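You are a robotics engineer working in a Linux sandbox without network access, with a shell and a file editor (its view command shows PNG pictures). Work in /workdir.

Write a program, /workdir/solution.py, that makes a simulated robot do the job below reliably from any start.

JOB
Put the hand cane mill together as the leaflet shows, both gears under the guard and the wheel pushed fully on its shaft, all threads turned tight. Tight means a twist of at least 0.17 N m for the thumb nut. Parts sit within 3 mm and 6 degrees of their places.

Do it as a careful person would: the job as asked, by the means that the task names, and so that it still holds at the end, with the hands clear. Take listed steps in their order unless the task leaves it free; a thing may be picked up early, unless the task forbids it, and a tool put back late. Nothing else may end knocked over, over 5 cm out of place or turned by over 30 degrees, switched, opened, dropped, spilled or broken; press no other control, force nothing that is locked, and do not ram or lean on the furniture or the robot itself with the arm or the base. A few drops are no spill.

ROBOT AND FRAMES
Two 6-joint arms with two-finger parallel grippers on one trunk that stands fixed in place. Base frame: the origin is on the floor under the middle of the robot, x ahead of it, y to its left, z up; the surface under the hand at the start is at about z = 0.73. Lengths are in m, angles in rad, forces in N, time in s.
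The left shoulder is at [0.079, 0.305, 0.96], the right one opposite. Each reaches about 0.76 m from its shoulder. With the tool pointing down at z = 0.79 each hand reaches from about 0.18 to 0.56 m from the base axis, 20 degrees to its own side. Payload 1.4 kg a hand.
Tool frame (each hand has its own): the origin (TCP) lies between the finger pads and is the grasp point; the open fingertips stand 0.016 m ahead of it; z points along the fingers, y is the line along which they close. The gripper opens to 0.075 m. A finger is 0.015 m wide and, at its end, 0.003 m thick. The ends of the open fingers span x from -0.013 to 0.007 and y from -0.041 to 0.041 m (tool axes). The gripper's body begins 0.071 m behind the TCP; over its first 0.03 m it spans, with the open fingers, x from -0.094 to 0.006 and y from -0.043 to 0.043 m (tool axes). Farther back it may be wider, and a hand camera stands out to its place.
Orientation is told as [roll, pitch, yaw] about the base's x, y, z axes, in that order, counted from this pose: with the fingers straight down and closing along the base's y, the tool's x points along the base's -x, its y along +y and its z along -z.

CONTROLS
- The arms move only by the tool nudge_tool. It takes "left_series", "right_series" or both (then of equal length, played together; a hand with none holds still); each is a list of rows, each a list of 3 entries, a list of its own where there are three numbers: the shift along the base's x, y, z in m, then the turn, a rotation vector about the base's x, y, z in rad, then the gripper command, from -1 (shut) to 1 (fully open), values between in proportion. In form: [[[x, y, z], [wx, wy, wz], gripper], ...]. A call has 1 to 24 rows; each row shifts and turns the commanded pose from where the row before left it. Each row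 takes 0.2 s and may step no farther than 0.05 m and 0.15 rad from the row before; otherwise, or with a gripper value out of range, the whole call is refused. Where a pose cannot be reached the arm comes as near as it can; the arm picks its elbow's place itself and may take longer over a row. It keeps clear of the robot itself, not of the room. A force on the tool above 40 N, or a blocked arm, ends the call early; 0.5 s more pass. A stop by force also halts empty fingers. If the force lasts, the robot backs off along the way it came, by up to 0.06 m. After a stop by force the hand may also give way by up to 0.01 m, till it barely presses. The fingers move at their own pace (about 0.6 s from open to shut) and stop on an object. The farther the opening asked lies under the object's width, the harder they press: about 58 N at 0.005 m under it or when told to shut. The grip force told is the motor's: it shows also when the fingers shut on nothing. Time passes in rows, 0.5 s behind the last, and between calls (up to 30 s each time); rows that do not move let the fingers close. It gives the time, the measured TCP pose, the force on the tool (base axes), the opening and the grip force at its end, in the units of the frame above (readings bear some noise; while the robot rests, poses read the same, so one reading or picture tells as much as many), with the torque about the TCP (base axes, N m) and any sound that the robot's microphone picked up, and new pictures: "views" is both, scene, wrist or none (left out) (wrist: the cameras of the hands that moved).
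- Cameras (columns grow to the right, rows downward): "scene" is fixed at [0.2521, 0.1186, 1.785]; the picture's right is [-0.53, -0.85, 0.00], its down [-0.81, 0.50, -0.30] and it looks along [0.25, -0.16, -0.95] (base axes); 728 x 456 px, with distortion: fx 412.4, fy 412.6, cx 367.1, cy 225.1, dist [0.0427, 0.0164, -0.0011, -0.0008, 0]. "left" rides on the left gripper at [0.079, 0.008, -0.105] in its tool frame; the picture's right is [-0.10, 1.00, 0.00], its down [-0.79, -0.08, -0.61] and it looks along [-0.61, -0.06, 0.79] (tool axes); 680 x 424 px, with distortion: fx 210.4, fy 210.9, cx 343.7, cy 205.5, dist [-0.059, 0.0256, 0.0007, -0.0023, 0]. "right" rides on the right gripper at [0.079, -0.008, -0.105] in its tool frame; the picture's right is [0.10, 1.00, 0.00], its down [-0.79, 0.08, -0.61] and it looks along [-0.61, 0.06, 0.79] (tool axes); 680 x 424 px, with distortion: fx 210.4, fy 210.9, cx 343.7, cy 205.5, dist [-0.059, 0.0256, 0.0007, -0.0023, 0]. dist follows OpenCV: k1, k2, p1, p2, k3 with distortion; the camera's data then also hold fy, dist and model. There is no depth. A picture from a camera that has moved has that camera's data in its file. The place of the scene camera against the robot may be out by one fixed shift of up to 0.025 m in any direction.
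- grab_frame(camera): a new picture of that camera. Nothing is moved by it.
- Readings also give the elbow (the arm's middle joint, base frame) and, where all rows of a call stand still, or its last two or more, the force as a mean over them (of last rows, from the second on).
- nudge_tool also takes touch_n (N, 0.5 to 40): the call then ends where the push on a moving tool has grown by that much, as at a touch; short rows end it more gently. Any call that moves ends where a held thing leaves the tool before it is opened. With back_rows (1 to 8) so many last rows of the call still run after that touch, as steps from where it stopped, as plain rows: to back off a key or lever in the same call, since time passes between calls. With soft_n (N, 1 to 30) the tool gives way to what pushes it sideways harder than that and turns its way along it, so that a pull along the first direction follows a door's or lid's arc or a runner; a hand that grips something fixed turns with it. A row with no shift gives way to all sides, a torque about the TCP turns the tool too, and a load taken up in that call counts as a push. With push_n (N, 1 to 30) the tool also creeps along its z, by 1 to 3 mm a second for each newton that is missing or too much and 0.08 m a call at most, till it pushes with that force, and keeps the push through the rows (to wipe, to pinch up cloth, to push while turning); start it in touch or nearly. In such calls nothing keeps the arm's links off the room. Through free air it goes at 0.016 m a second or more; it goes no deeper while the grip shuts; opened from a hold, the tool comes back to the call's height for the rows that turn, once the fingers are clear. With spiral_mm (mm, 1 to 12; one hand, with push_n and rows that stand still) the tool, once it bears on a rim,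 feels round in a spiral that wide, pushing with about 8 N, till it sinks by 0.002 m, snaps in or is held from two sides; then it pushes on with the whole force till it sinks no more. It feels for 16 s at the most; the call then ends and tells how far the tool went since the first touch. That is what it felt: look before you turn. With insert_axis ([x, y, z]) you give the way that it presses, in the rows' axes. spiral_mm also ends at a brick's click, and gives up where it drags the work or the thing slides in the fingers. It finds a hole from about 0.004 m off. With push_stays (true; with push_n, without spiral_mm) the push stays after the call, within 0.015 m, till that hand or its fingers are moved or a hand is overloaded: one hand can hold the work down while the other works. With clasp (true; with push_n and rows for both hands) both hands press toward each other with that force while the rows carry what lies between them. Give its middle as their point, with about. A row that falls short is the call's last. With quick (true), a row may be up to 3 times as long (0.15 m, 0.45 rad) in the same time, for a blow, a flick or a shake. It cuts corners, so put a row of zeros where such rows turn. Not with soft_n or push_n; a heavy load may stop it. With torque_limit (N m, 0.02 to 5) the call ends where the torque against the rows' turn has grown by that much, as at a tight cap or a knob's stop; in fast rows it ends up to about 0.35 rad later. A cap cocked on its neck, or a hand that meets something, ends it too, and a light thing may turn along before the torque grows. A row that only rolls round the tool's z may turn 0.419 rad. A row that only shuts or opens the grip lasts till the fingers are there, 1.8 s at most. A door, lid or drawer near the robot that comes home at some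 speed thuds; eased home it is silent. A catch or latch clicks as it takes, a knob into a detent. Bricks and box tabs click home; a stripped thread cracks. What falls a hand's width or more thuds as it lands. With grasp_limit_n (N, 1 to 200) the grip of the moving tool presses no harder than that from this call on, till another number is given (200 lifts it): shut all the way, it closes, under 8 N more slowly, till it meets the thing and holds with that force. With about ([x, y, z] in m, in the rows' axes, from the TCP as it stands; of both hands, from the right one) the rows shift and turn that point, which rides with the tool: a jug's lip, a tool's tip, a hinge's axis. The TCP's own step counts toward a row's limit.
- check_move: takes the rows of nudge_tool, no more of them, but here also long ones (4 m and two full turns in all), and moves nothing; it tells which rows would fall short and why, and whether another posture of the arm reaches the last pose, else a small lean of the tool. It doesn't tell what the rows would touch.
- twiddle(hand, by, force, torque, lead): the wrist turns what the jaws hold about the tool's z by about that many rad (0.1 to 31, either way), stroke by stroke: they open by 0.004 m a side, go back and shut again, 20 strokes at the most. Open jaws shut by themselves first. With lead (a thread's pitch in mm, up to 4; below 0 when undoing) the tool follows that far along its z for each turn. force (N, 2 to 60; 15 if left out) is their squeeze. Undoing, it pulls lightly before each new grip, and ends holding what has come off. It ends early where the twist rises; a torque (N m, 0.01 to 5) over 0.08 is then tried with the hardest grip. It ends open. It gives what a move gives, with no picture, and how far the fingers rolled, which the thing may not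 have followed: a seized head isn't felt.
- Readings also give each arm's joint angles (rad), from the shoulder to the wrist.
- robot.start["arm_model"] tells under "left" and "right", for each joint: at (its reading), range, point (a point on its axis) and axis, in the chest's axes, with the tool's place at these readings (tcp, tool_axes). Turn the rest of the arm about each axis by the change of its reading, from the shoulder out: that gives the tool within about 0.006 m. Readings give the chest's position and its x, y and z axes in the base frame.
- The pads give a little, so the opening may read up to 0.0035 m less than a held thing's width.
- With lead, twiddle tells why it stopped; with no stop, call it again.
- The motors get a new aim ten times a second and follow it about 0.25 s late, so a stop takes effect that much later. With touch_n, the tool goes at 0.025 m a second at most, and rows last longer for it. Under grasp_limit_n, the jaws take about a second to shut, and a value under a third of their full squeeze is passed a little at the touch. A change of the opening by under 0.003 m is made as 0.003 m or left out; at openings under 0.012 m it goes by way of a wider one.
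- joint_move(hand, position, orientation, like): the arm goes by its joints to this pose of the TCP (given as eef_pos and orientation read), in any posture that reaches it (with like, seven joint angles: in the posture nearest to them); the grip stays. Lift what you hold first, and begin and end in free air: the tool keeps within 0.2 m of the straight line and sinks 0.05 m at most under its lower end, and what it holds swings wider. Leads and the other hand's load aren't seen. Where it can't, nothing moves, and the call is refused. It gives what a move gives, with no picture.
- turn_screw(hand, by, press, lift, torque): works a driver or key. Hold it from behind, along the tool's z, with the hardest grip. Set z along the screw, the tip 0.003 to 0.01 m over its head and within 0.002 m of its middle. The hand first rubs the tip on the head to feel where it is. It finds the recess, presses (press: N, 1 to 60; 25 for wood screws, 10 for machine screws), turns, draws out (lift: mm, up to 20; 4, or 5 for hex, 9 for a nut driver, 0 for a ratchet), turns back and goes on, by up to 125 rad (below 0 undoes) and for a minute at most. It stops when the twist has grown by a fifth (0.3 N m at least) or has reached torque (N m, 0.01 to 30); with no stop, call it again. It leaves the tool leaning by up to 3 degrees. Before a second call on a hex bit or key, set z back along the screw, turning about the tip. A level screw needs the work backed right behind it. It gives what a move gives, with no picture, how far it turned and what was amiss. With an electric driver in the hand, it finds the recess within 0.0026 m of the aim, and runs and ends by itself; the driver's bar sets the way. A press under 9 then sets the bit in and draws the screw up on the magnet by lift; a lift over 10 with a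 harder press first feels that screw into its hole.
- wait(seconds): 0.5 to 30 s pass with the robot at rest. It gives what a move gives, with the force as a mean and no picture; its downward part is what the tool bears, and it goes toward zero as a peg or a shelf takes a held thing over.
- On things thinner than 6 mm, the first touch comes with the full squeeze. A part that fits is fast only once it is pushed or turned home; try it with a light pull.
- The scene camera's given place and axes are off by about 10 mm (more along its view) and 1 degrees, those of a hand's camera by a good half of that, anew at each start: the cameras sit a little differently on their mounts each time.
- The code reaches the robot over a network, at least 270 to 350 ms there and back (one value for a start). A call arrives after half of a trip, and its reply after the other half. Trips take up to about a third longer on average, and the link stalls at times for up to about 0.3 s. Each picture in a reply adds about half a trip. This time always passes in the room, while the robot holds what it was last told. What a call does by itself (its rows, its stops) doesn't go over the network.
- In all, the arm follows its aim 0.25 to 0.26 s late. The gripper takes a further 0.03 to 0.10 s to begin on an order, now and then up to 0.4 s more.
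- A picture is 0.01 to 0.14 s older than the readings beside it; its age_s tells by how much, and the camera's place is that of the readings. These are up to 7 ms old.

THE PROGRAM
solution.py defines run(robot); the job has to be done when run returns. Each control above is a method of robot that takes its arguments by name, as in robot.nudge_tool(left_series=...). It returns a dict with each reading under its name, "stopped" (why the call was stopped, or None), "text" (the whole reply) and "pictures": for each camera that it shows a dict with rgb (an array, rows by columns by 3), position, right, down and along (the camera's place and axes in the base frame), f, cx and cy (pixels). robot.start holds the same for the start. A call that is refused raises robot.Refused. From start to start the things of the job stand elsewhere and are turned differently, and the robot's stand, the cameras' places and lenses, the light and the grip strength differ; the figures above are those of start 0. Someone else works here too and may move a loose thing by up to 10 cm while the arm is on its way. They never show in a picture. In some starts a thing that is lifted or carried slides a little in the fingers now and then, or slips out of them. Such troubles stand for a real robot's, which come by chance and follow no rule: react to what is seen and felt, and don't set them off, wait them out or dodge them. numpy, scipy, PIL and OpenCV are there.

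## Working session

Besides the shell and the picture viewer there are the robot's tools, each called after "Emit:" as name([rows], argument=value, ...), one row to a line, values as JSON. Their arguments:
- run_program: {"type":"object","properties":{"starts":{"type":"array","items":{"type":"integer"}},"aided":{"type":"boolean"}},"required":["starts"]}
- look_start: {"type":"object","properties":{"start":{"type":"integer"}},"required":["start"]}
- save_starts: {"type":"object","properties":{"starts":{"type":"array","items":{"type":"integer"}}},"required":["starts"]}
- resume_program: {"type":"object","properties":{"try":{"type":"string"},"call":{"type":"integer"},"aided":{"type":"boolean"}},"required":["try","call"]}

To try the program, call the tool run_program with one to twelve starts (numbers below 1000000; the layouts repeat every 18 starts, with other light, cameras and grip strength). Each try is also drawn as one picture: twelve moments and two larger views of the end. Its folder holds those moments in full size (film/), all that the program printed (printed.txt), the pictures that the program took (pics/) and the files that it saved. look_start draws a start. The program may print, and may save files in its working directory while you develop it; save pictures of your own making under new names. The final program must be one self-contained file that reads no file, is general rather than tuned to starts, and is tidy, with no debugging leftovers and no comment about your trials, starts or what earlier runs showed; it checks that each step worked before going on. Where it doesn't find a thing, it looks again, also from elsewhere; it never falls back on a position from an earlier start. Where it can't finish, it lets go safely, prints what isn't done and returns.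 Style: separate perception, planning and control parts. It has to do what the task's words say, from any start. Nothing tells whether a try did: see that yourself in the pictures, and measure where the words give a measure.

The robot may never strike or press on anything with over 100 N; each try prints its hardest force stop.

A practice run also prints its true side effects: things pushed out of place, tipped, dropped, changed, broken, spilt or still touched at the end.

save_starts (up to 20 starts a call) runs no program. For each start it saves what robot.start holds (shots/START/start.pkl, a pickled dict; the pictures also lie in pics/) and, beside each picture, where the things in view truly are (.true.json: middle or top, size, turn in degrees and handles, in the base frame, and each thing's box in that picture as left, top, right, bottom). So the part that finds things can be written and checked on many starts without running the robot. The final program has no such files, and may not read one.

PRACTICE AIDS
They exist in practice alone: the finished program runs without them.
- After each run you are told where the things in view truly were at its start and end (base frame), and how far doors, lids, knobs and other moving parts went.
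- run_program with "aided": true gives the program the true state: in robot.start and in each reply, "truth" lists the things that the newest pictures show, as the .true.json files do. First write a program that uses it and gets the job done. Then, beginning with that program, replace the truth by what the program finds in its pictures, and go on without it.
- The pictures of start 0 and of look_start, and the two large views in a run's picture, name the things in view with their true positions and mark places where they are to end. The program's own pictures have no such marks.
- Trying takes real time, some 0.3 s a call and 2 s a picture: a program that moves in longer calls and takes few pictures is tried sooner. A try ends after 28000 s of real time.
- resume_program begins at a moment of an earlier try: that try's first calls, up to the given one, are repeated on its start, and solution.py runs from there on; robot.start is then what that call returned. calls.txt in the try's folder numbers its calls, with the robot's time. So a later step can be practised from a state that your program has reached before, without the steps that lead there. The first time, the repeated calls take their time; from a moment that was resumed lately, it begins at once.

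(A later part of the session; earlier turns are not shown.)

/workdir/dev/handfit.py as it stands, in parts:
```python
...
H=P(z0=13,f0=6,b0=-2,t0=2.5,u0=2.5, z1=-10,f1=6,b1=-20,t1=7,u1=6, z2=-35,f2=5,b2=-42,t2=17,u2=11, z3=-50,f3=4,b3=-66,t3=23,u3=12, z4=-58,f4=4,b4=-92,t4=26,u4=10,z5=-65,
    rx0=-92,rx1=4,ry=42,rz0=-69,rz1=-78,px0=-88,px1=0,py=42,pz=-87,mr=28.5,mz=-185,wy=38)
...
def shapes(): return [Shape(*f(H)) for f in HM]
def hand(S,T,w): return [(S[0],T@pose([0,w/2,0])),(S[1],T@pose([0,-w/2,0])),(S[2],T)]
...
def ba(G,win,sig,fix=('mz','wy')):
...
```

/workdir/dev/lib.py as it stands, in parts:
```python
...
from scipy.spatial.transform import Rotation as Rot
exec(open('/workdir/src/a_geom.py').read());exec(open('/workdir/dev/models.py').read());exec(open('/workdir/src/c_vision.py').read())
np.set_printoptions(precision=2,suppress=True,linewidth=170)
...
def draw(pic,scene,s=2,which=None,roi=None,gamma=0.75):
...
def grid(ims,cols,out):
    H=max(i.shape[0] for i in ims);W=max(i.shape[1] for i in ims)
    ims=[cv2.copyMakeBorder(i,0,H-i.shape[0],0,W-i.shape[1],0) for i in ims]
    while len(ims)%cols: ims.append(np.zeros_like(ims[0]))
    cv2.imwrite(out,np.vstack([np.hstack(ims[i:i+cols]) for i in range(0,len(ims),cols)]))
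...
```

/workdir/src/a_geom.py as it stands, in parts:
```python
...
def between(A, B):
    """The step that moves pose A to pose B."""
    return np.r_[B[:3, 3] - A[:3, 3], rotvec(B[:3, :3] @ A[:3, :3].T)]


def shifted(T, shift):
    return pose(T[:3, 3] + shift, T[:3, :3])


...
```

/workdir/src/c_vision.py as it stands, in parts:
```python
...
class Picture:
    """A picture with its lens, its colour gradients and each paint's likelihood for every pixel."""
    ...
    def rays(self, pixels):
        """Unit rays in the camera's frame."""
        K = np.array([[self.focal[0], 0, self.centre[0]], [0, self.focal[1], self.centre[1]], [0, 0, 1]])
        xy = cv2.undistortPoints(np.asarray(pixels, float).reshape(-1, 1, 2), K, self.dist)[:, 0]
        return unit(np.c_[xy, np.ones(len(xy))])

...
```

```bash
cd /workdir
cat > tmp/t.py <<'E'
exec(open('dev/handfit.py').read())
G=pickle.load(open('tmp/hand.pkl','rb'))
for a in list(H):
    if a[0] in'fb' and len(a)==2: H[a]+=1.4
    if a[0]=='z': H[a]-=1.8
H.update(u0=1.,t0=1.5,i0=0,i1=0,i2=0,i3=0,i4=0,rx0=-93,rx1=5,ry=42,rz0=-72,rz1=-80,px0=-88,px1=1,py=42,pz=-88,ax0=-24,ax1=9,ay=-24,az0=-59,az1=-70,cx0=-93,cx1=-45)
def m_finger(p,k):
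    sec=[np.array([[p[f'f{i}'],k*p[f'i{i}'],p[f'z{i}']],[p[f'b{i}'],k*p[f'i{i}'],p[f'z{i}']],[p[f'f{i}'],k*p[f't{i}'],p[f'z{i}']],[p[f'b{i}'],k*p[f'u{i}'],p[f'z{i}']]],float) for i in range(5)]
    sec.append(sec[-1]*[1,1,0]+[0,0,p.z5])
    return [(np.vstack([a,b]),BLACK) for a,b in zip(sec,sec[1:])]+[(box(p.ax0,p.ax1,p.ay,0,p.az1,p.az0) if k>0 else box(p.cx0,p.cx1,0,-p.ay,p.az1,p.az0),BLACK)],[]
for g in G: g['C']=shifted(g['C'],np.array([1.4,0,-1.8])*MM)
kin={'005_start7left':[-2.04,2.,4.6,.23,-.15,0],'005_start7right':[-1.19,5.72,-2.8,-.56,.3,.34],'005_start12left':[-2.46,5.18,-6.49,.08,.05,.09],'005_start12right':[-2.91,7.75,5.32,.15,-.26,-.11]}
U=np.r_[[1e3]*3,[1/DEG]*3]
fix=('mz','wy','rx0','rx1','ry','rz0','rz1','px0','px1','py','pz','mr','az1','cx0','cx1','ax0','u0','i2','i3','i4')
for w,s in((6,2),(5,2),(4,1.5),(4,1.5),(3,1),(3,1),(3,1)): ba(G,w,s,fix)
pickle.dump(G,open('tmp/hand2.pkl','wb'));print(H)
E=np.array([between(np.eye(4),inv(g['C0'])@g['C']) for g in G if g['own']])*U;print(E.mean(0),E.std(0))
for g in G:
    if g['name'] in kin: print(between(np.eye(4),inv(g['C0'])@g['C'])*U-kin[g['name']])
S=shapes();X_=[g for g in G if not g['own']]
grid([draw(Picture(p),hand(S,inv(g['C']),w),2.6,roi=(160,0,520,280),gamma=.55) for g,(p,w) in[(G[0],G[0]['views'][0]),(G[7],G[7]['views'][0]),(G[36],G[36]['views'][1]),(G[36],G[36]['views'][3])]],2,'tmp/a.png')
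E
time python tmp/t.py
```

```text
{(True, 0): 0.55, (True, 1): 0.68, (True, 2): 0.08, (False, 0): 0.62, (False, 1): 0.64, (False, 2): 0.24}
{(True, 0): 0.56, (True, 1): 0.69, (True, 2): 0.07, (False, 0): 0.64, (False, 1): 0.65, (False, 2): 0.26}
{(True, 0): 0.55, (True, 1): 0.67, (True, 2): 0.07, (False, 0): 0.62, (False, 1): 0.64, (False, 2): 0.23}
{(True, 0): 0.55, (True, 1): 0.67, (True, 2): 0.07, (False, 0): 0.62, (False, 1): 0.65, (False, 2): 0.23}
{(True, 0): 0.55, (True, 1): 0.68, (True, 2): 0.06, (False, 0): 0.63, (False, 1): 0.65, (False, 2): 0.23}
{(True, 0): 0.55, (True, 1): 0.68, (True, 2): 0.06, (False, 0): 0.63, (False, 1): 0.65, (False, 2): 0.23}
{(True, 0): 0.55, (True, 1): 0.68, (True, 2): 0.07, (False, 0): 0.63, (False, 1): 0.66, (False, 2): 0.23}
{'z0': 8.35, 'f0': 7.57, 'b0': -3.55, 't0': 1.29, 'u0': 1.0, 'z1': -16.43, 'f1': 6.97, 'b1': -26.46, 't1': 6.21, 'u1': 5.48, 'z2': -39.38, 'f2': 7.23, 'b2': -45.12, 't2': 15.65, 'u2': 16.93, 'z3': -52.68, 'f3': 6.92, 'b3': -68.08, 't3': 21.36, 'u3': 21.13, 'z4': -58.36, 'f4': 7.44, 'b4': -90.18, 't4': 22.63, 'u4': 22.24, 'z5': -65.12, 'rx0': -93, 'rx1': 5, 'ry': 42, 'rz0': -72, 'rz1': -80, 'px0': -88, 'px1': 1, 'py': 42, 'pz': -88, 'mr': 28.25, 'mz': -185, 'wy': 38, 'ax0': -24, 'ax1': 7.43, 'ay': -22.68, 'az0': -59.33, 'az1': -70, 'cx0': -93, 'cx1': -45, 'i0': -1.66, 'i1': -0.58, 'i2': 0, 'i3': 0, 'i4': 0}
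[ 0.11  2.96  0.16 -0.03  0.09 -0.  ] [3.14 3.76 5.63 0.23 0.26 0.25]
[ 0.16  1.82  0.35 -0.11 -0.01 -0.16]
[ 0.11  0.02  0.94 -0.13  0.36 -0.23]
[ 1.14  1.61  2.58 -0.23 -0.42  0.17]
[ 0.2   1.05  1.85 -0.09  0.09  0.21]
real	1m12.515s
user	1m2.809s
sys	0m11.308s
```

View /workdir/tmp/a.png

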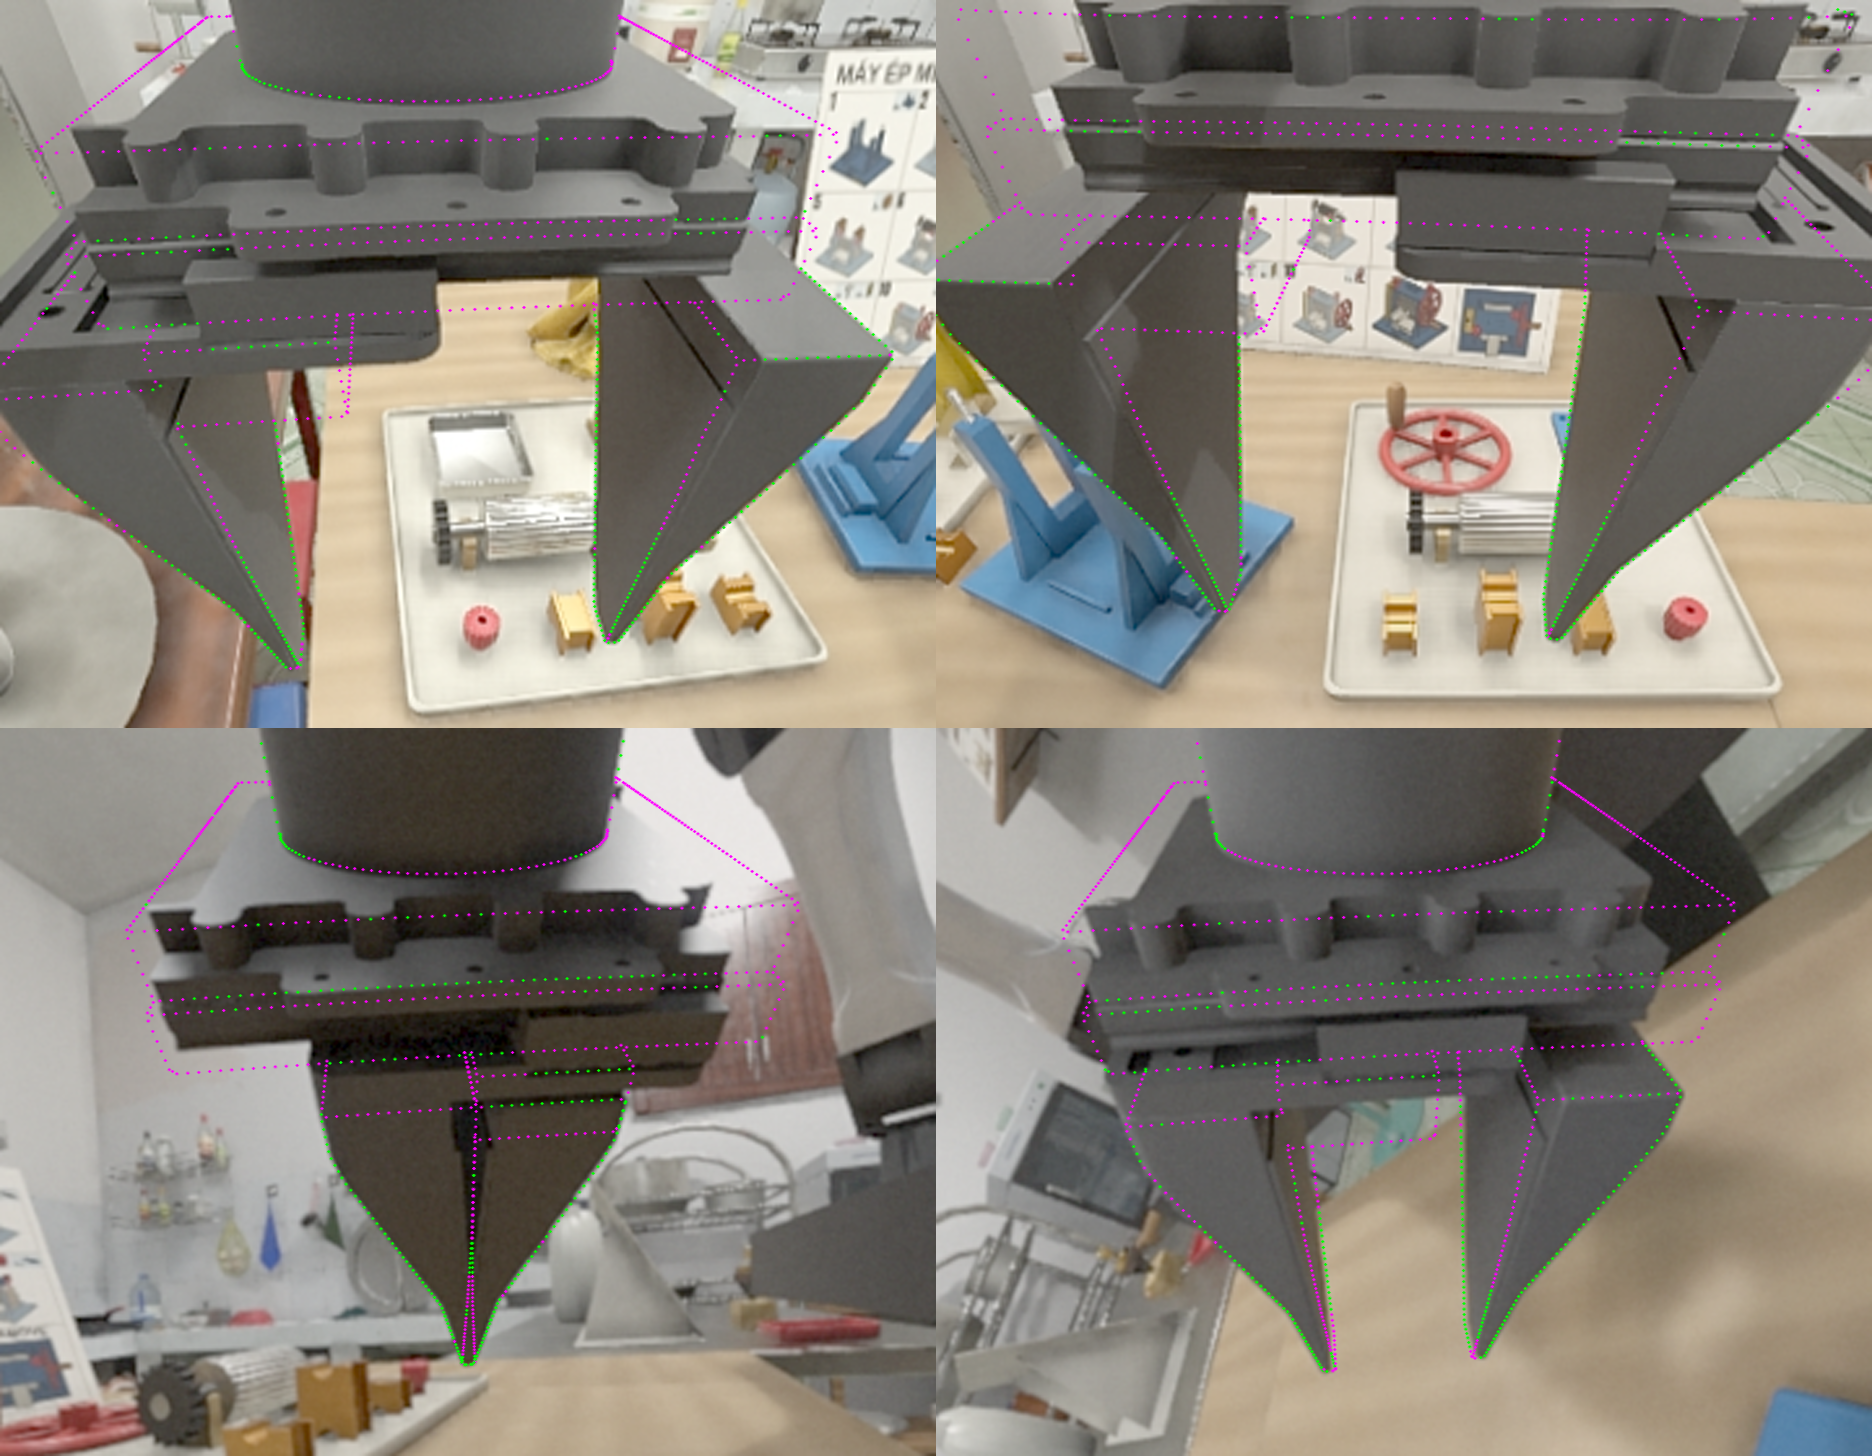

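```bash
cd /workdir; mkdir -p old; cp src/a_geom.py old/a_geom_v1.py; cp src/c_vision.py old/c_vision_v1.py; sed -i "s#/workdir/src/a_geom.py#/workdir/old/a_geom_v1.py#; s#/workdir/src/c_vision.py#/workdir/old/c_vision_v1.py#" dev/lib.py
cat > src/a_geom.py <<'E'
"""Puts the hand cane mill together with two soft arms, guided by models fitted to the cameras' pictures."""
import itertools
from collections import namedtuple
from functools import cached_property

import cv2
import numpy as np
from scipy.ndimage import map_coordinates
from scipy.spatial import ConvexHull

# ======================================================================================
# Geometry
# ======================================================================================
MM = 1e-3
DEG = np.pi / 180
X, Y, Z = np.eye(3)
SAME = np.eye(4)
TOOL_DOWN = np.diag([-1.0, 1.0, -1.0])
TABLE = 0.73
FAR_ENOUGH = 0.024


def norm(v):
    return np.linalg.norm(v, axis=-1)


def unit(v):
    return v / (norm(v)[..., None] + 1e-12)


def ramp(value, low, high):
    return np.clip((value - low) / (high - low), 0, 1)


def wrap(angle, period=2 * np.pi):
    return (angle + period / 2) % period - period / 2


def skew(v):
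    return np.array([[0, -v[2], v[1]], [v[2], 0, -v[0]], [-v[1], v[0], 0]])


def rot(vector):
    return cv2.Rodrigues(np.array(vector, float))[0]


def turns(axis, angles):
    """Rotation matrices about one unit axis, for an angle or an array of them."""
    K, angles = skew(axis), np.asarray(angles, float)[..., None, None]
    return np.eye(3) + np.sin(angles) * K + (1 - np.cos(angles)) * (K @ K)


def rotvec(R):
    """Rotation vector of a matrix, exact also for very small turns."""
    s = 0.5 * np.array([R[2, 1] - R[1, 2], R[0, 2] - R[2, 0], R[1, 0] - R[0, 1]])
    sine, cosine = norm(s), 0.5 * (np.trace(R) - 1)
    if cosine < -0.9:
        return cv2.Rodrigues(np.ascontiguousarray(R))[0].ravel()
    return s * (np.arctan2(sine, cosine) / sine if sine > 1e-9 else 1.0)


def aligning(a, b):
    """The smallest rotation that takes direction a to direction b."""
    a, b = unit(np.asarray(a, float)), unit(np.asarray(b, float))
    axis = np.cross(a, b)
    if norm(axis) < 1e-6:
        axis = np.cross(a, X if abs(a[0]) < 0.9 else Y)
    return rot(unit(axis) * np.arccos(np.clip(a @ b, -1, 1)))


def orthonormal(R):
    u, _, vt = np.linalg.svd(R)
    return u @ vt


def pose(p=(0, 0, 0), R=np.eye(3)):
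    p, R = np.asarray(p, float), np.asarray(R, float)
    T = np.zeros(np.broadcast_shapes(p.shape[:-1], R.shape[:-2]) + (4, 4))
    T[..., :3, :3], T[..., :3, 3], T[..., 3, 3] = R, p, 1
    return T


def flat_pose(x, y, z, yaw=0.0):
    return pose((x, y, z), turns(Z, yaw))


def mm_pose(x, y, z, R=np.eye(3)):
    return pose(np.array([x, y, z]) * MM, R)


def inv(T):
    R = np.swapaxes(T[..., :3, :3], -1, -2)
    return pose(-(R @ T[..., :3, 3:])[..., 0], R)


def apply(T, points):
    """Points moved by a pose; by each of them if T is an array of poses."""
    shift = T[:3, 3] if T.ndim == 2 else T[..., None, :3, 3]
    return np.asarray(points) @ np.swapaxes(T[..., :3, :3], -1, -2) + shift


def shifted(T, shift):
    return pose(T[..., :3, 3] + shift, T[..., :3, :3])


def stepped(T, step):
    """The pose shifted by step[:3] and turned by step[3:], both in its own axes."""
    return T @ pose(step[:3], rot(step[3:]))


def step_between(A, B):
    D = inv(A) @ B
    return np.r_[D[:3, 3], rotvec(D[:3, :3])]


def blend(A, B, share):
    return stepped(A, share * step_between(A, B))


def carried(T):
    """Maps a step of a parent to the step of a child that sits at T in it."""
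    R = T[:3, :3].T
    return np.block([[R, -R @ skew(T[:3, 3])], [np.zeros((3, 3)), R]])


def heading(T):
    return np.arctan2(T[1, 0], T[0, 0])


def scatter(shift, turn, R=np.eye(3)):
    """Covariance of a step, from deviations in mm and degrees along axes that R takes the step's axes to."""
    sigma = np.r_[np.ones(3) * shift * MM, np.ones(3) * turn * DEG]
    B = np.kron(np.eye(2), R)
    return B.T @ np.diag(sigma ** 2) @ B


def thinned(points, spacing):
    return points[np.sort(np.unique(np.round(points / spacing).astype(int), axis=0, return_index=True)[1])]


# Convex solids are given by their corners, in millimetres.
def box(x0, x1, y0, y1, z0, z1):
    return np.array(list(itertools.product((x0, x1), (y0, y1), (z0, z1))), float)


def block(x0, x1, y0, y1, z0, z1, bevel, drop):
    """A box whose top edges are chamfered."""
    top = box(x0 + bevel, x1 - bevel, y0 + bevel, y1 - bevel, z1, z1)[::2]
    return np.vstack([box(x0, x1, y0, y1, z0, z1 - drop), top])


def lathe(profile, axis=2, at=(0, 0, 0), sides=24, phase=0.0, arc=None):
    """A convex body of revolution from (radius, height) pairs."""
    angles = phase + np.arange(sides) * 2 * np.pi / sides if arc is None else np.linspace(*arc, sides // 2 + 1)
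    rings = [np.c_[r * np.cos(angles), r * np.sin(angles), np.full(len(angles), h)] for r, h in profile]
    return np.roll(np.vstack(rings), axis - 2, axis=1) + at


def basin(x, y, radius, wall, floor, height):
    """The floor and the wall pieces of a dish with round corners."""
    ring = [np.array([[i * (x - radius) + r * np.cos(a), j * (y - radius) + r * np.sin(a), z]
                      for r in (radius, radius - wall) for z in (0, height)])
            for k, (i, j) in enumerate(((1, 1), (-1, 1), (-1, -1), (1, -1)))
            for a in np.linspace(k, k + 1, 5) * np.pi / 2]
    inner = np.array([piece[2] for piece in ring])
    return [np.vstack([inner, inner + Z * floor])] + [np.vstack([ring[i - 1], ring[i]]) for i in range(len(ring))]


def turned(points, angle, axis=Z):
    return points @ turns(axis, angle).T


def painted(paint, solids):
    return [(solid, paint) for solid in solids]


class Shape:
    """A union of painted convex solids less some cut-outs."""

    def __init__(self, solids, cuts=(), step=1.5):
        self.corners = [np.asarray(v, float) * MM for v, _ in solids]
        self.paints = np.array([paint for _, paint in solids])
        self.hulls = [ConvexHull(v) for v in self.corners + [np.asarray(v, float) * MM for v in cuts]]
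        self.faces = [np.unique(h.equations.round(7), axis=0) for h in self.hulls]
        planes = np.tile([0.0, 0.0, 0.0, -1.0], (len(self.faces), max(map(len, self.faces)), 1))
        for padded, face in zip(planes, self.faces):
            padded[:len(face)] = face
        self.planes, self.cut_planes = planes[:len(solids)], planes[len(solids):]
        self.centres = np.array([(v.min(0) + v.max(0)) / 2 for v in self.corners])
        self.radii = np.array([norm(v - c).max() for v, c in zip(self.corners, self.centres)])
        self.vertices = np.vstack(self.corners)
        self.low, self.high = self.vertices.min(0), self.vertices.max(0)
        self.middle = (self.low + self.high) / 2
        self.radius = norm(self.vertices - self.middle).max()
        self.step = step * MM
        self.skins = {}

    @cached_property
    def edges(self):
        """Points along the creases and along the seams of round faces, which can become silhouettes."""
        rows = []
        for index, hull in enumerate(self.hulls):
            for f, (triangle, neighbours) in enumerate(zip(hull.simplices, hull.neighbors)):
                for k, g in enumerate(neighbours):
                    na, nb = hull.equations[f, :3], hull.equations[g, :3]
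                    if g > f and na @ nb < 0.9995:
                        a, b = hull.points[triangle[k - 1]], hull.points[triangle[k - 2]]
                        count = int(round(norm(a - b) / self.step + 0.3))
                        rows += [(*(a + (b - a) * (i + 0.5) / count), *(b - a), *na, *nb, index) for i in range(count)]
        rows = np.array(rows)
        points, along, na, nb, solid = rows[:, :3], unit(rows[:, 3:6]), rows[:, 6:9], rows[:, 9:12], rows[:, 12]
        smooth, whole = (na * nb).sum(1) > 0.9, solid < len(self.corners)
        filled = np.mean([self.contains(points + 0.15 * MM * (na * np.cos(a) + np.cross(along, na) * np.sin(a)))
                          for a in (np.arange(24) + 0.5) * np.pi / 12], axis=0)
        crease = (abs(filled - 0.5) > 0.05) & (filled > 0.02) & (filled < 0.98)
        keep = np.where(smooth, (filled < 0.52) & (filled > 0.3) & whole, crease)
        paints = self.paints[np.where(whole, solid, 0).astype(int)]
        return Edges(points[keep], along[keep], np.stack([na, nb], axis=1)[keep], smooth[keep], paints[keep])

    def skin(self, spacing):
        """Points all over the solids' surfaces, about spacing millimetres apart."""
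        if spacing not in self.skins:
            points = [self.vertices]
            for hull in self.hulls[:len(self.corners)]:
                for corners in hull.points[hull.simplices]:
                    count = int(1.5 * norm(corners - np.roll(corners, 1, 0)).max() / (spacing * MM)) + 1
                    i, j = np.triu_indices(count + 1)
                    points.append(np.c_[i, j - i, count - j] / count @ corners)
            self.skins[spacing] = thinned(np.vstack(points), spacing * MM)
        return self.skins[spacing]

    def contains(self, points):
        inside = np.zeros(len(points), bool)
        for planes, centre, radius in zip(self.planes, self.centres, self.radii):
            near = np.flatnonzero(((points - centre) ** 2).sum(1) <= radius ** 2)
            inside[near] |= (points[near] @ planes[:, :3].T + planes[:, 3]).max(1) < 0
        for planes in self.cut_planes:
            inside &= (points @ planes[:, :3].T + planes[:, 3]).max(1) > 0
        return inside

    @cached_property
    def field(self):
        """Origin, cell size and values of a grid of distances from the solids."""
        cell = max(1.5 * MM, self.radius / 70)
        origin = self.low - FAR_ENOUGH
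        values = np.full(np.ceil((self.high + FAR_ENOUGH - origin) / cell).astype(int) + 1, FAR_ENOUGH, np.float32)
        for corners, faces in zip(self.corners, self.faces):
            low, high = corners.min(0), corners.max(0)
            part = tuple(slice(int((a - FAR_ENOUGH - o) / cell), int((b + FAR_ENOUGH - o) / cell) + 1)
                         for a, b, o in zip(low, high, origin))
            x, y, z = axes = [(o + i * cell).astype(np.float32) for o, i in zip(origin, np.ogrid[part])]
            outside = np.sqrt(sum((v - np.clip(v, a, b)) ** 2 for v, a, b in zip(axes, low, high)))
            depth = np.where(outside > 0, outside, -1).astype(np.float32)
            for a, b, c, d in faces.astype(np.float32):
                np.maximum(depth, a * x + b * y + (c * z + d), out=depth)
            np.minimum(values[part], depth, out=values[part])
        return origin, cell, values

    def distance(self, points):
        """Each point's distance from the solids, negative inside and FAR_ENOUGH at most."""
        origin, cell, values = self.field
        return map_coordinates(values, ((points - origin) / cell).T, order=1, cval=FAR_ENOUGH)

    def cast(self, origin, rays, shrink=0.0):
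        """Distance along each unit ray to the first solid (inf for none), and that solid's paint."""
        reach, paint = np.full(len(rays), np.inf), np.zeros(len(rays), int)
        to = self.middle - origin
        near = np.flatnonzero(to @ to - np.maximum(rays @ to, 0) ** 2 < self.radius ** 2)
        if len(near):
            to = self.centres - origin
            i, j = np.nonzero((to ** 2).sum(1) - np.maximum(rays[near] @ to.T, 0) ** 2 < self.radii ** 2)
            i = near[i]
            height = (self.planes[..., :3] @ origin + self.planes[..., 3] + shrink)[j]
            rate = (self.planes[j, :, :3] @ rays[i, :, None])[..., 0] + 1e-12
            t = -height / rate
            enter = np.where(rate < 0, t, 0).max(1)
            hit = np.flatnonzero((enter > 0) & (enter < np.where(rate > 0, t, np.inf).min(1)))
            hit = hit[np.argsort(-enter[hit])]
            reach[i[hit]], paint[i[hit]] = enter[hit], self.paints[j[hit]]
        return reach, paint


Edges = namedtuple('Edges', 'points along normals smooth paints')
E
cat > src/b_models.py <<'E'


# ======================================================================================
# Models of the kit, of the robot and of the job (millimetres)
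# ======================================================================================
NONE, BLUE, BRASS, RED, YELLOW, BLACK, STEEL, WOOD, WHITE = range(9)
TRAY_FLOOR = 6 * MM
HALF_TURNS = {name: turns(axis, np.pi) for name, axis in zip('xyz', (X, Y, Z))}


def frame_shape():
    """The rollers lie along x, the wheel goes at +x, the guard at -x and the chute at -y."""
    base = np.vstack([box(-100 + i, 100 - i, -85 + i, 85 - i, 4.7 + j, 15.9 - j)
                      for i, j in ((0, 2), (0.15, 1.23), (0.59, 0.59), (1.23, 0.15), (2, 0))])
    side = [block(45.2, 61.1, 15.5, 33.1, 15.9, 137.2, 1.4, 4.4), block(45.2, 61.1, -33.1, -15.5, 15.9, 137.2, 1.4, 4.4),
            box(45.2, 61.1, -15.5, 15.5, 15.9, 42.1), box(-30.3, 30.3, 53.2, 56.2, 15.9, 20)]
    side += [np.array([[x, k * y, z] for x in (49.1, 57.2) for y, z in ((33.1, 15.9), (60, 15.9), (33.1, 85.2))])
             for k in (1, -1)]
    rest = [box(-12.1, 12.1, -83.2, -59, 15.9, 34), block(-83.7, -64, -27.4, 27.4, 15.9, 29.4, 1.9, 6),
            box(-94.4, -90.9, -31, 31, 15.9, 26)]
    studs = [lathe([(3, 137.2), (3, 159)], at=(k * 53.1, k * 24, 0), sides=16) for k in (1, -1)]
    return Shape(painted(BLUE, [base] + side + [turned(v, np.pi) for v in side] + rest) + painted(STEEL, studs),
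                 [box(-5.3, 5.3, -76.4, -65.8, 15.9, 34)])


def bearing_shape(height, grooves):
    h = height / 2
    solids = [box(-8.44, 8.44, -14.85, 14.85, -h, h), box(8.44, 11.28, -19.87, 19.87, -h, h),
              box(-11.28, -8.44, -19.87, 19.87, -h, h)]
    groove = lathe([(7.57, -11.28), (7.57, 11.28)], axis=0, at=(0, 0, h), arc=(np.pi, 2 * np.pi))
    return Shape(painted(BRASS, solids), [groove, turned(groove, np.pi, X)][:grooves])


def roller_shape(long):
    steel = [lathe([(22.7, -40), (22.7, 40)], axis=0, sides=32), lathe([(6.95, -68.5), (6.95, -40)], axis=0),
             lathe([(6.95, 40), (6.95, 68)], axis=0)]
    if long:
        steel.append(lathe([(7, 68), (7, 92), (5, 95)], axis=0, sides=6))
    return Shape(painted(STEEL, steel) + [(lathe([(24.5, -77.7), (24.5, -68.5)], axis=0, sides=32), BLACK)])


def plate_shape():
    return Shape(painted(BLUE, [box(-63.1, 63.1, -33, 33, 0, 7.8), box(-23.3, 23.3, -5.45, 5.45, 7.8, 22.2)]),
                 [lathe([(3.7, 0), (3.7, 7.8)], at=(k * 53.1, k * 24, 0), sides=16) for k in (1, -1)])


def nut_shape():
    return Shape(painted(RED, [lathe([(7.9, 0), (7.9, 11)]), lathe([(12.35, 11), (12.35, 26.3)])]),
                 [lathe([(3.1, 0), (3.1, 26.3)], sides=16)])


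def guard_shape():
    walls = [box(-11, -8, -31, 31, 0, 129), box(-8, 11, -31, -28, 0, 129), box(-8, 11, 28, 31, 0, 129),
             box(-8, 11, -28, 28, 126, 129)]
    return Shape(painted(YELLOW, walls) + [(lathe([(5.8, 129), (5.8, 143.6)], at=(-2.4, 0, 0)), BLACK)])


def chute_shape():
    return Shape(painted(STEEL, [box(-5, 5, -5, 5, 0, 60.5), box(-17.6, 17.6, -22, 40, 60.5, 62.7),
                                 box(-17.6, -15.6, -22, 40, 62.7, 78), box(15.6, 17.6, -22, 40, 62.7, 78)]))


def wheel_shape():
    a = np.arange(16) * np.pi / 8
    section = np.c_[56.2 + 5.85 * np.cos(a), 0 * a, 5.85 + 5.85 * np.sin(a)]
    rim = [turned(np.vstack([section, turned(section, 10 * DEG)]), i * 10 * DEG) for i in range(36)]
    spokes = [turned(lathe([(4, 10.5), (4, 56.2)], axis=0, at=(0, 0, 5.85), sides=16), i * 60 * DEG) for i in range(6)]
    handle = lathe([(7.7, 10.3), (9, 51.7), (6, 58.1)], at=(52.1, 0, 0))
    return Shape(painted(RED, rim + spokes + [lathe([(12.5, 0), (12.5, 24)])]) + [(handle, WOOD)],
                 [lathe([(7.1, 0), (7.1, 24)], sides=6)])


def tray_shape(roller_x, stands):
    wood, cuts = [], []
    for x in (roller_x - 53.1, roller_x + 53.1):
        wood += [box(x - 4.8, x + 4.8, -49, -21, 6, 29), box(x - 4.8, x + 4.8, -49, -43, 29, 37.7),
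                 box(x - 4.8, x + 4.8, -27, -21, 29, 37.7)]
    if stands:
        wood += [box(85.5, 110.5, -52.7, -27.7, 6, 21.7), box(66.8, 82.5, 68.6, 123.4, 6, 17.8),
                 box(54, 56.7, 64.2, 127.8, 6, 15.8)]
        cuts = [box(92.5, 103.5, -45.7, -34.7, 6, 21.7)]
    return Shape(painted(WHITE, basin(150, 165.1, 11.2, 4, 6, 13.1)) + painted(WOOD, wood), cuts, step=2.5)


Grip = namedtuple('Grip', 'centre axis width cost')


def grips(xs, ys, zs, axis, width, cost=0.0):
    """Places where the fingers can close along axis, on a grid of centres."""
    return [Grip(np.array(c, float) * MM, axis, width * MM, cost) for c in itertools.product(xs, ys, zs)]


def round_grips(centres, spin, width, cost=0.0):
    """Places where the fingers can close on a round body from any side."""
    across = X if spin[0] == 0 else Y
    return [Grip(np.array(c, float) * MM, turns(spin, a) @ across, width * MM, cost)
            for c in centres for a in np.arange(0, 180, 15) * DEG]


class Kind:
    """What is known of one kind of thing: its shape, mass, grips, symmetries and the sides it can lie on."""

    def __init__(self, name, shape, mass=0.0, grips=(), twins=(), spin=None, beds=(), odd_beds=()):
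        self.name, self.shape, self.mass, self.grips, self.spin = name, shape, mass, grips, spin
        self.twins = pose(R=np.array([np.eye(3)] + [HALF_TURNS[axis] for axis in twins]))
        if spin is not None:
            self.twins = pose(R=turns(spin, np.arange(24) * 15 * DEG))
        self.beds = [self._lying_on(down) for down in beds]
        self.every_bed = self.beds + [self._lying_on(down) for down in odd_beds]
        self.paint = shape.paints[0]

    def _lying_on(self, down):
        """The pose on the plane z = 0, with the middle over the origin, on the face that looks most nearly down."""
        faces = ConvexHull(self.shape.vertices).equations
        face = faces[np.argmax(faces[:, :3] @ np.asarray(down, float))]
        R = aligning(face[:3], -Z)
        return pose(np.r_[-(R @ self.shape.middle)[:2], -face[3]], R)


def bearing_kind(name, height, grooves, twins, beds):
    levels = np.linspace(5 - height / 2, height / 2 - 5, 3 if height < 30 else 5)
    places = (grips([0], [0], levels, X, 22.6) + grips([0], [-9, 9], levels, X, 22.6, 0.3)
              + grips([0], [0], levels, Y, 39.7, 1.5) + grips([0], [-11, 11], [0], Z, height, 1.0))
    return Kind(name, bearing_shape(height, grooves), height * 0.005, places, twins, beds=beds)


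def roller_kind(name, long):
    places = round_grips([(0, 0, 0), (-7, 0, 0)], X, 45) + round_grips([(7, 0, 0), (-14, 0, 0)], X, 45, 0.5)
    return Kind(name, roller_shape(long), 0.5, places, spin=X, odd_beds=[(0.02, 0, -1)])


FRAME = Kind('frame', frame_shape(), 2.0, odd_beds=[-Z], grips=(
    grips([-53.1, 53.1], [-24.3, 24.3], [112], X, 16) + grips([-53.1, 53.1], [-24.3, 24.3], [112], Y, 17.6)))
HALF = bearing_kind('half bearing', 23.6, 1, 'z', [-Z, Z, X, Y])
DOUBLE = bearing_kind('double bearing', 45.7, 2, 'xyz', [-Z, X, Y])
SHORT = roller_kind('short roller', False)
LONG = roller_kind('long roller', True)
PAN = Kind('juice pan', Shape(painted(STEEL, basin(42.7, 49.8, 7.4, 1.3, 1.5, 19.6))), 0.1, twins='z', beds=[-Z, Z],
           grips=grips([-42, 42], [-32, -16, 0, 16, 32], [12, 15], X, 1.3) + grips([0], [-49.1, 49.1], [12, 15], Y, 1.3))
PLATE = Kind('top plate', plate_shape(), 0.2, twins='z', beds=[-Z], odd_beds=[(0, 0.46, 0.89)], grips=(
    grips([-8, 0, 8], [0], [17, 19.5], Y, 10.9) + grips([-20, 0, 20], [0], [6], Y, 66, 1.0)))
NUT = Kind('thumb nut', nut_shape(), 0.01, spin=Z, beds=[-Z, Z], odd_beds=[(1, 0, -0.4)], grips=(
    round_grips([(0, 0, 18)], Z, 24.7) + grips([0], [0], [13], Z, 26.3, 1.0)))
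GUARD = Kind('gear guard', guard_shape(), 0.1, beds=[-Z, -X, X, Y, -Y], grips=(
    round_grips([(-2.4, 0, 137.5), (-2.4, 0, 140)], Z, 11.6) + grips([0], [0], [70, 100, 120], Y, 62, 0.3)
    + grips([0], [-26, 26], [70, 100, 122], X, 22, 0.6)))
CHUTE = Kind('feed chute', chute_shape(), 0.05, beds=[(0, 1, -0.58), (0, -1, -0.28), (1, 0, -0.21), (-1, 0, -0.21)],
             odd_beds=[Z, X, -X], grips=(
    grips([0], [-12, 0, 12, 26], [69], X, 35.2) + grips([0], [0], [32, 44], X, 10, 0.7)
    + grips([0], [0], [32, 44], Y, 10, 0.7) + grips([-14, 14], [-12, 9, 30], [69.2], Z, 17.5, 0.7)
    + grips([-12, 12], [9], [66], Y, 62, 1.2)))
WHEEL = Kind('hand wheel', wheel_shape(), 0.25, beds=[-Z], odd_beds=[(-0.4, 0, 0.9)], grips=(
    round_grips([(0, 0, 18), (0, 0, 20.5)], Z, 25) + round_grips([(52.1, 0, 45)], Z, 17.6, 2.5)))
LEFT_TRAY = Kind('left tray', tray_shape(-40.2, True), odd_beds=[-Z])
RIGHT_TRAY = Kind('right tray', tray_shape(-15, False), odd_beds=[-Z])

# The trays' compartments: where the parts are looked for first.
KIT = {LEFT_TRAY: [(HALF, mm_pose(100, -113.5, 17.9)), (DOUBLE, mm_pose(35, -113.5, 28.9)),
                   (HALF, mm_pose(-30, -113.5, 17.9, HALF_TURNS['x'])), (NUT, mm_pose(-95, -113.5, 6)),
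                   (SHORT, mm_pose(-40.2, -35, 36.3)), (PAN, mm_pose(-65, 80, 6)), (GUARD, mm_pose(71, 96, 6)),
                   (CHUTE, mm_pose(98, -40.2, 6))],
       RIGHT_TRAY: [(HALF, mm_pose(-100, -113.5, 17.9)), (DOUBLE, mm_pose(-35, -113.5, 28.9)),
                    (HALF, mm_pose(30, -113.5, 17.9, HALF_TURNS['x'])), (NUT, mm_pose(94.5, -113.5, 6)),
                    (LONG, mm_pose(-15, -35, 36.3, turns(X, 22 * DEG))),
                    (PLATE, mm_pose(84, 80, 6, turns(Z, 90 * DEG))), (WHEEL, mm_pose(-58, 85, 6, turns(Z, 150 * DEG)))]}

# The hand, in the tool's frame. A finger is given by its sections: z, front x, back x, inner y, outer y.
FINGER_SECTIONS = [(8.6, 9.2, -1.9, -1.2, 1.3), (-16.1, 8.6, -24.8, -0.6, 6.0), (-39.1, 8.9, -43.5, 0, 16.0),
                   (-52.4, 8.6, -66.4, 0, 21.3), (-58.1, 9.1, -88.5, 0, 22.5), (-64.8, 9.1, -88.5, 0, 22.5)]
PAD = np.array([0, 0, 6]) * MM
FULL_OPENING = 0.075


def finger_shape(side, sections):
    rings = [box(back, front, side * inner, side * outer, z, z)[::2] for z, front, back, inner, outer in sections]
    return Shape(painted(BLACK, [np.vstack(pair) for pair in zip(rings, rings[1:])]))


FINGERS = [finger_shape(side, FINGER_SECTIONS) for side in (1, -1)]
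FINGER_HULLS = [finger_shape(side, [(13, 7, -3, 0, 3), (8.6, 9.2, -8, 0, 3.3)]
                             + [(z, f, b, 0, o) for z, f, b, _, o in FINGER_SECTIONS[1:]]) for side in (1, -1)]
PALM = Shape(painted(BLACK, [box(-93, 6, -43, 43, -90, -71), box(-90, 9, -30, 30, -71, -59),
                             box(-92, -72, -20, 20, -112, -90), lathe([(29, -90), (29, -195)], at=(-44, 0, 0), sides=16)]))
CAMERA_STALK = Shape(painted(BLACK, [box(-16, 80, -12, 12, -138, -120), box(66, 106, -26, 26, -138, -96)]))
ARM_LINKS = [Shape(painted(WHITE, [lathe([(50, -45), (50, 310)], sides=8)])),
             Shape(painted(WHITE, [lathe([(62, -45), (62, 60), (42, 250)], sides=8)])),
             Shape(painted(BLACK, [lathe([(37, -42), (37, 42)], axis=1, sides=8), box(-90, -20, -33, 33, 0, 108)]))]
ROBOT_BEAM = Shape(painted(BLACK, [box(0, 160, -560, 560, 790, 895)]))
E
cat > src/d_chain.py <<'E'


# ======================================================================================
# Kinematics
# ======================================================================================
class Chain:
    """One arm: a turning base, three pitch joints, and a wrist that swings sideways and rolls."""
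    JOINTS = [0, 1, 3, 4, 5, 6]

    def __init__(self, model, chest):
        at, points = np.array(model['at'])[self.JOINTS], np.array(model['point'])[self.JOINTS]
        self.low, self.high = np.array(model['range'])[self.JOINTS].T
        self.base = chest @ pose(np.r_[points[0, :2], points[1, 2]])
        self.shoulder = norm(points[1, :2] - points[0, :2])
        self.upper, self.fore = norm(points[2] - points[1]), norm(points[3] - points[2])
        outward = turns(Z, -at[0]) @ X
        forearm = points[3] - points[2]
        self.kink = at[1] + at[2] - np.arctan2(forearm @ outward, forearm[2])
        pitch = at[1:4].sum()
        down = outward * np.sin(pitch) + Z * np.cos(pitch)
        self.drop = (points[4] - points[3]) @ down
        self.tcp = np.array(model['tool_axes']) @ (model['tcp'] - points[3] - self.drop * down)
        self.low[2] = self.kink + 10 * DEG

    def links(self, q):
        """Poses of the upper arm, the forearm, the wrist and the tool; q may be an array of postures."""
        q = np.moveaxis(q, -1, 0)
        T = self.base @ pose(R=turns(Z, -q[0])) @ pose(X * self.shoulder, turns(Y, q[1]))
        fore = T @ pose(Z * self.upper, turns(Y, q[2] - self.kink))
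        wrist = fore @ pose(Z * self.fore, turns(Y, q[3] + self.kink))
        tool = wrist @ pose(Z * self.drop, turns(X, np.pi / 2 - q[4]) @ turns(Z, -q[5])) @ pose(self.tcp)
        return T, fore, wrist, tool

    def tool(self, q):
        return self.links(q)[3]

    def solve(self, T):
        """The joint angles for tool poses; NaN where the arm is too short."""
        T = inv(self.base) @ T
        wrist = T[..., :3, 3] - T[..., :3, :3] @ self.tcp
        azimuth = np.arctan2(wrist[..., 1], wrist[..., 0])
        R = turns(Z, -azimuth) @ T[..., :3, :3]
        pitch = np.arctan2(R[..., 0, 2], R[..., 2, 2]) % (2 * np.pi)
        out = norm(wrist[..., :2]) - self.shoulder - self.drop * np.sin(pitch)
        up = wrist[..., 2] - self.drop * np.cos(pitch)
        cosine = (out ** 2 + up ** 2 - self.upper ** 2 - self.fore ** 2) / (2 * self.upper * self.fore)
        bend = np.arccos(np.where(abs(cosine) <= 1, cosine, np.nan))
        lift = np.arctan2(out, up) - np.arctan2(self.fore * np.sin(bend), self.upper + self.fore * np.cos(bend))
        return np.stack([-azimuth, lift, bend + self.kink, pitch - lift - bend - self.kink,
                         np.pi / 2 + np.arcsin(np.clip(R[..., 1, 2], -1, 1)),
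                         np.arctan2(-R[..., 1, 0], R[..., 1, 1])], axis=-1)

    def room(self, q):
        """How far each joint is from its nearer limit."""
        return np.nan_to_num(np.minimum(q - self.low, self.high - q), nan=-1)

    def strain(self, q):
        """A cost that grows toward the joints' limits, the stretched elbow and the wrist's singular posture."""
        room = self.room(q) - np.array([0, 0, 10, 0, 8, 0]) * DEG
        return np.where(room.min(-1) > 4 * DEG, (ramp(room, 26 * DEG, 4 * DEG) ** 2).sum(-1), np.inf)

    def jacobian(self, q):
        """The tool's step, in its own axes, for a turn of each joint."""
        T = self.tool(q + np.vstack([np.zeros(6), 1e-5 * np.eye(6)]))
        return np.array([step_between(T[0], t) for t in T[1:]]).T / 1e-5

    def gravity(self, q, load):
        """The torque of the arm's own weight, and of a load at the tool, about each joint."""
        upper, fore, wrist, tool = self.links(q + np.vstack([np.zeros(6), 1e-5 * np.eye(6)]))
        masses = [(1.5, upper, Z * self.upper / 2), (1.0, fore, Z * self.fore / 2), (0.45, wrist, (-0.04, 0, 0.074)),
                  (0.4, tool, -self.tcp), (0.6, tool, (-0.035, 0, -0.09)), (load, tool, (0, 0, 0))]
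        energy = sum(9.81 * mass * (T[:, 2, :3] @ np.asarray(at, float) + T[:, 2, 3]) for mass, T, at in masses)
        return (energy[0] - energy[1:]) / 1e-5
E
cat > dev/load.py <<'E'
import glob,pickle,json,time,sys,os
def source(upto='z'): return ''.join(open(f).read() for f in sorted(glob.glob('/workdir/src/*.py')) if os.path.basename(f)[0]<=upto)
for _f in sorted(glob.glob('/workdir/src/*.py')): exec(compile(open(_f).read(),_f,'exec'))
np.set_printoptions(precision=2,suppress=True,linewidth=170)
U6=np.r_[[1e3]*3,[1/DEG]*3]
def start_of(s): return pickle.load(open(f'/workdir/shots/{s}/start.pkl','rb'))
def truth_of(s): return json.load(open(glob.glob(f'/workdir/shots/{s}/pics/*scene*.true.json')[0]))['things']
def grid(ims,cols,out='/workdir/tmp/a.png'):
    H=max(i.shape[0] for i in ims);W=max(i.shape[1] for i in ims)
    ims=[cv2.copyMakeBorder(i,0,H-i.shape[0],0,W-i.shape[1],0) for i in ims]
    while len(ims)%cols: ims.append(np.zeros_like(ims[0]))
    cv2.imwrite(out,np.vstack([np.hstack(ims[i:i+cols]) for i in range(0,len(ims),cols)]))
E
cat > tmp/t.py <<'E'
import time;t=time.time()
exec(open('dev/load.py').read());print(time.time()-t)
from scipy.spatial.transform import Rotation as Rot
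st=start_of(3);ch=Chain(st['arm_model']['left'],pose(st['chest position'],np.array(st['chest axes']).T))
print(ch.shoulder,ch.upper,ch.fore,ch.kink,ch.drop,ch.tcp*1e3)
D=pickle.load(open('runs/006_start16/views.pkl','rb'))
for v in D['log'][1::4]:
    r=v['read'];T=pose(r['left_eef_pos'],Rot.from_euler('xyz',r['left_orientation']).as_matrix()@TOOL_DOWN);q=np.array(r['left_joint angles'])[ch.JOINTS]
    print((ch.solve(T)-q)*1e3,step_between(ch.tool(q),T)*1e3,ch.gravity(q,0))
for k in(FRAME,HALF,DOUBLE,SHORT,LONG,PAN,PLATE,NUT,GUARD,CHUTE,WHEEL,LEFT_TRAY,RIGHT_TRAY):
    t=time.time();k.shape.field;t1=time.time();k.shape.edges;t2=time.time();n=len(k.shape.skin(5));print(k.name,round(t1-t,2),round(t2-t1,2),round(time.time()-t2,2),n,[(b[2,:3]*-1).round(2).tolist() for b in k.every_bed])
print([len(s.skin(5)) for s in FINGER_HULLS+[PALM,CAMERA_STALK]])
E
python tmp/t.py
```

```text
0.8126585483551025
0.02000024999843752 0.26397066124855617 0.2522838480759321 0.2401529492995791 0.07395868591706355 [ 44.06   0.08 166.36]
[ 0.92 -1.15  0.11 -0.14  1.25  0.4 ] [-0.37 -0.03 -0.03 -0.82 -0.44  0.71] [0.   5.44 3.73 1.17 0.13 0.  ]
[-1.27  0.8   1.78 -1.54 -0.79  0.8 ] [ 0.02 -0.84 -0.17  0.51 -0.03 -2.05] [0.   5.52 3.79 1.23 0.12 0.04]
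[-0.37  1.75  0.22 -1.04 -0.49  1.02] [ 0.01  0.39  0.16 -0.55  0.48 -1.7 ] [ 0.    5.44  3.72  1.17  0.18 -0.04]
[-0.57 -0.32  0.45 -0.63 -0.69  0.04] [ 0.02  0.08 -0.13 -0.48 -0.47 -0.11] [0.   5.47 3.75 1.2  0.12 0.03]
[-0.22 -0.55  1.32 -3.99  1.62  0.24] [-0.32  0.47 -0.1  -2.77 -1.93  1.24] [ 0.    5.47  3.7   1.17  0.14 -0.  ]
[-0.19  0.91  0.68 -2.8   0.78  0.98] [-0.22  0.07  0.11  0.65 -1.29 -0.48] [ 0.    5.47  3.69  1.17  0.18 -0.04]
[ 0.87 -1.75  4.1  -0.9  -0.57 -0.07] [ 0.67 -0.62  0.09  1.    1.31  0.91] [ 0.   11.41  5.29  0.48 -0.01  0.  ]
frame 0.05 0.56 0.25 5068 [[-0.0, -0.0, -1.0]]
half bearing 0.01 0.03 0.01 150 [[-0.0, -0.0, -1.0], [0.0, -0.0, 1.0], [1.0, -0.0, -0.0], [-0.0, 1.0, -0.0]]
double bearing 0.01 0.05 0.01 294 [[-0.0, -0.0, -1.0], [1.0, -0.0, -0.0], [-0.0, 1.0, -0.0]]
short roller 0.04 0.09 0.08 1025 [[0.02, 0.1, -1.0]]
long roller 0.04 0.1 0.08 1066 [[0.02, -0.1, -1.0]]
juice pan 0.04 0.13 0.06 835 [[-0.0, -0.0, -1.0], [0.0, -0.0, 1.0]]
top plate 0.01 0.03 0.01 947 [[-0.0, -0.0, -1.0], [-0.0, 0.46, 0.89]]
thumb nut 0.01 0.03 0.02 103 [[-0.0, -0.0, -1.0], [0.0, -0.0, 1.0], [0.92, -0.12, -0.37]]
gear guard 0.02 0.06 0.04 687 [[-0.0, -0.0, -1.0], [-1.0, -0.0, -0.0], [1.0, -0.0, -0.0], [-0.0, 1.0, -0.0], [-0.0, -1.0, -0.0]]
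feed chute 0.01 0.02 0.01 487 [[-0.0, 0.87, -0.5], [-0.0, -0.96, -0.27], [0.98, -0.0, -0.2], [-0.98, -0.0, -0.2], [0.0, -0.0, 1.0], [1.0, -0.0, -0.0], [-1.0, -0.0, -0.0]]
hand wheel 0.13 0.91 0.28 1178 [[-0.0, -0.0, -1.0], [-0.41, 0.04, 0.91]]
left tray 0.02 0.27 0.5 9577 [[-0.0, -0.0, -1.0]]
right tray 0.02 0.22 0.46 9368 [[-0.0, -0.0, -1.0]]
[638, 638, 2515, 793]
```

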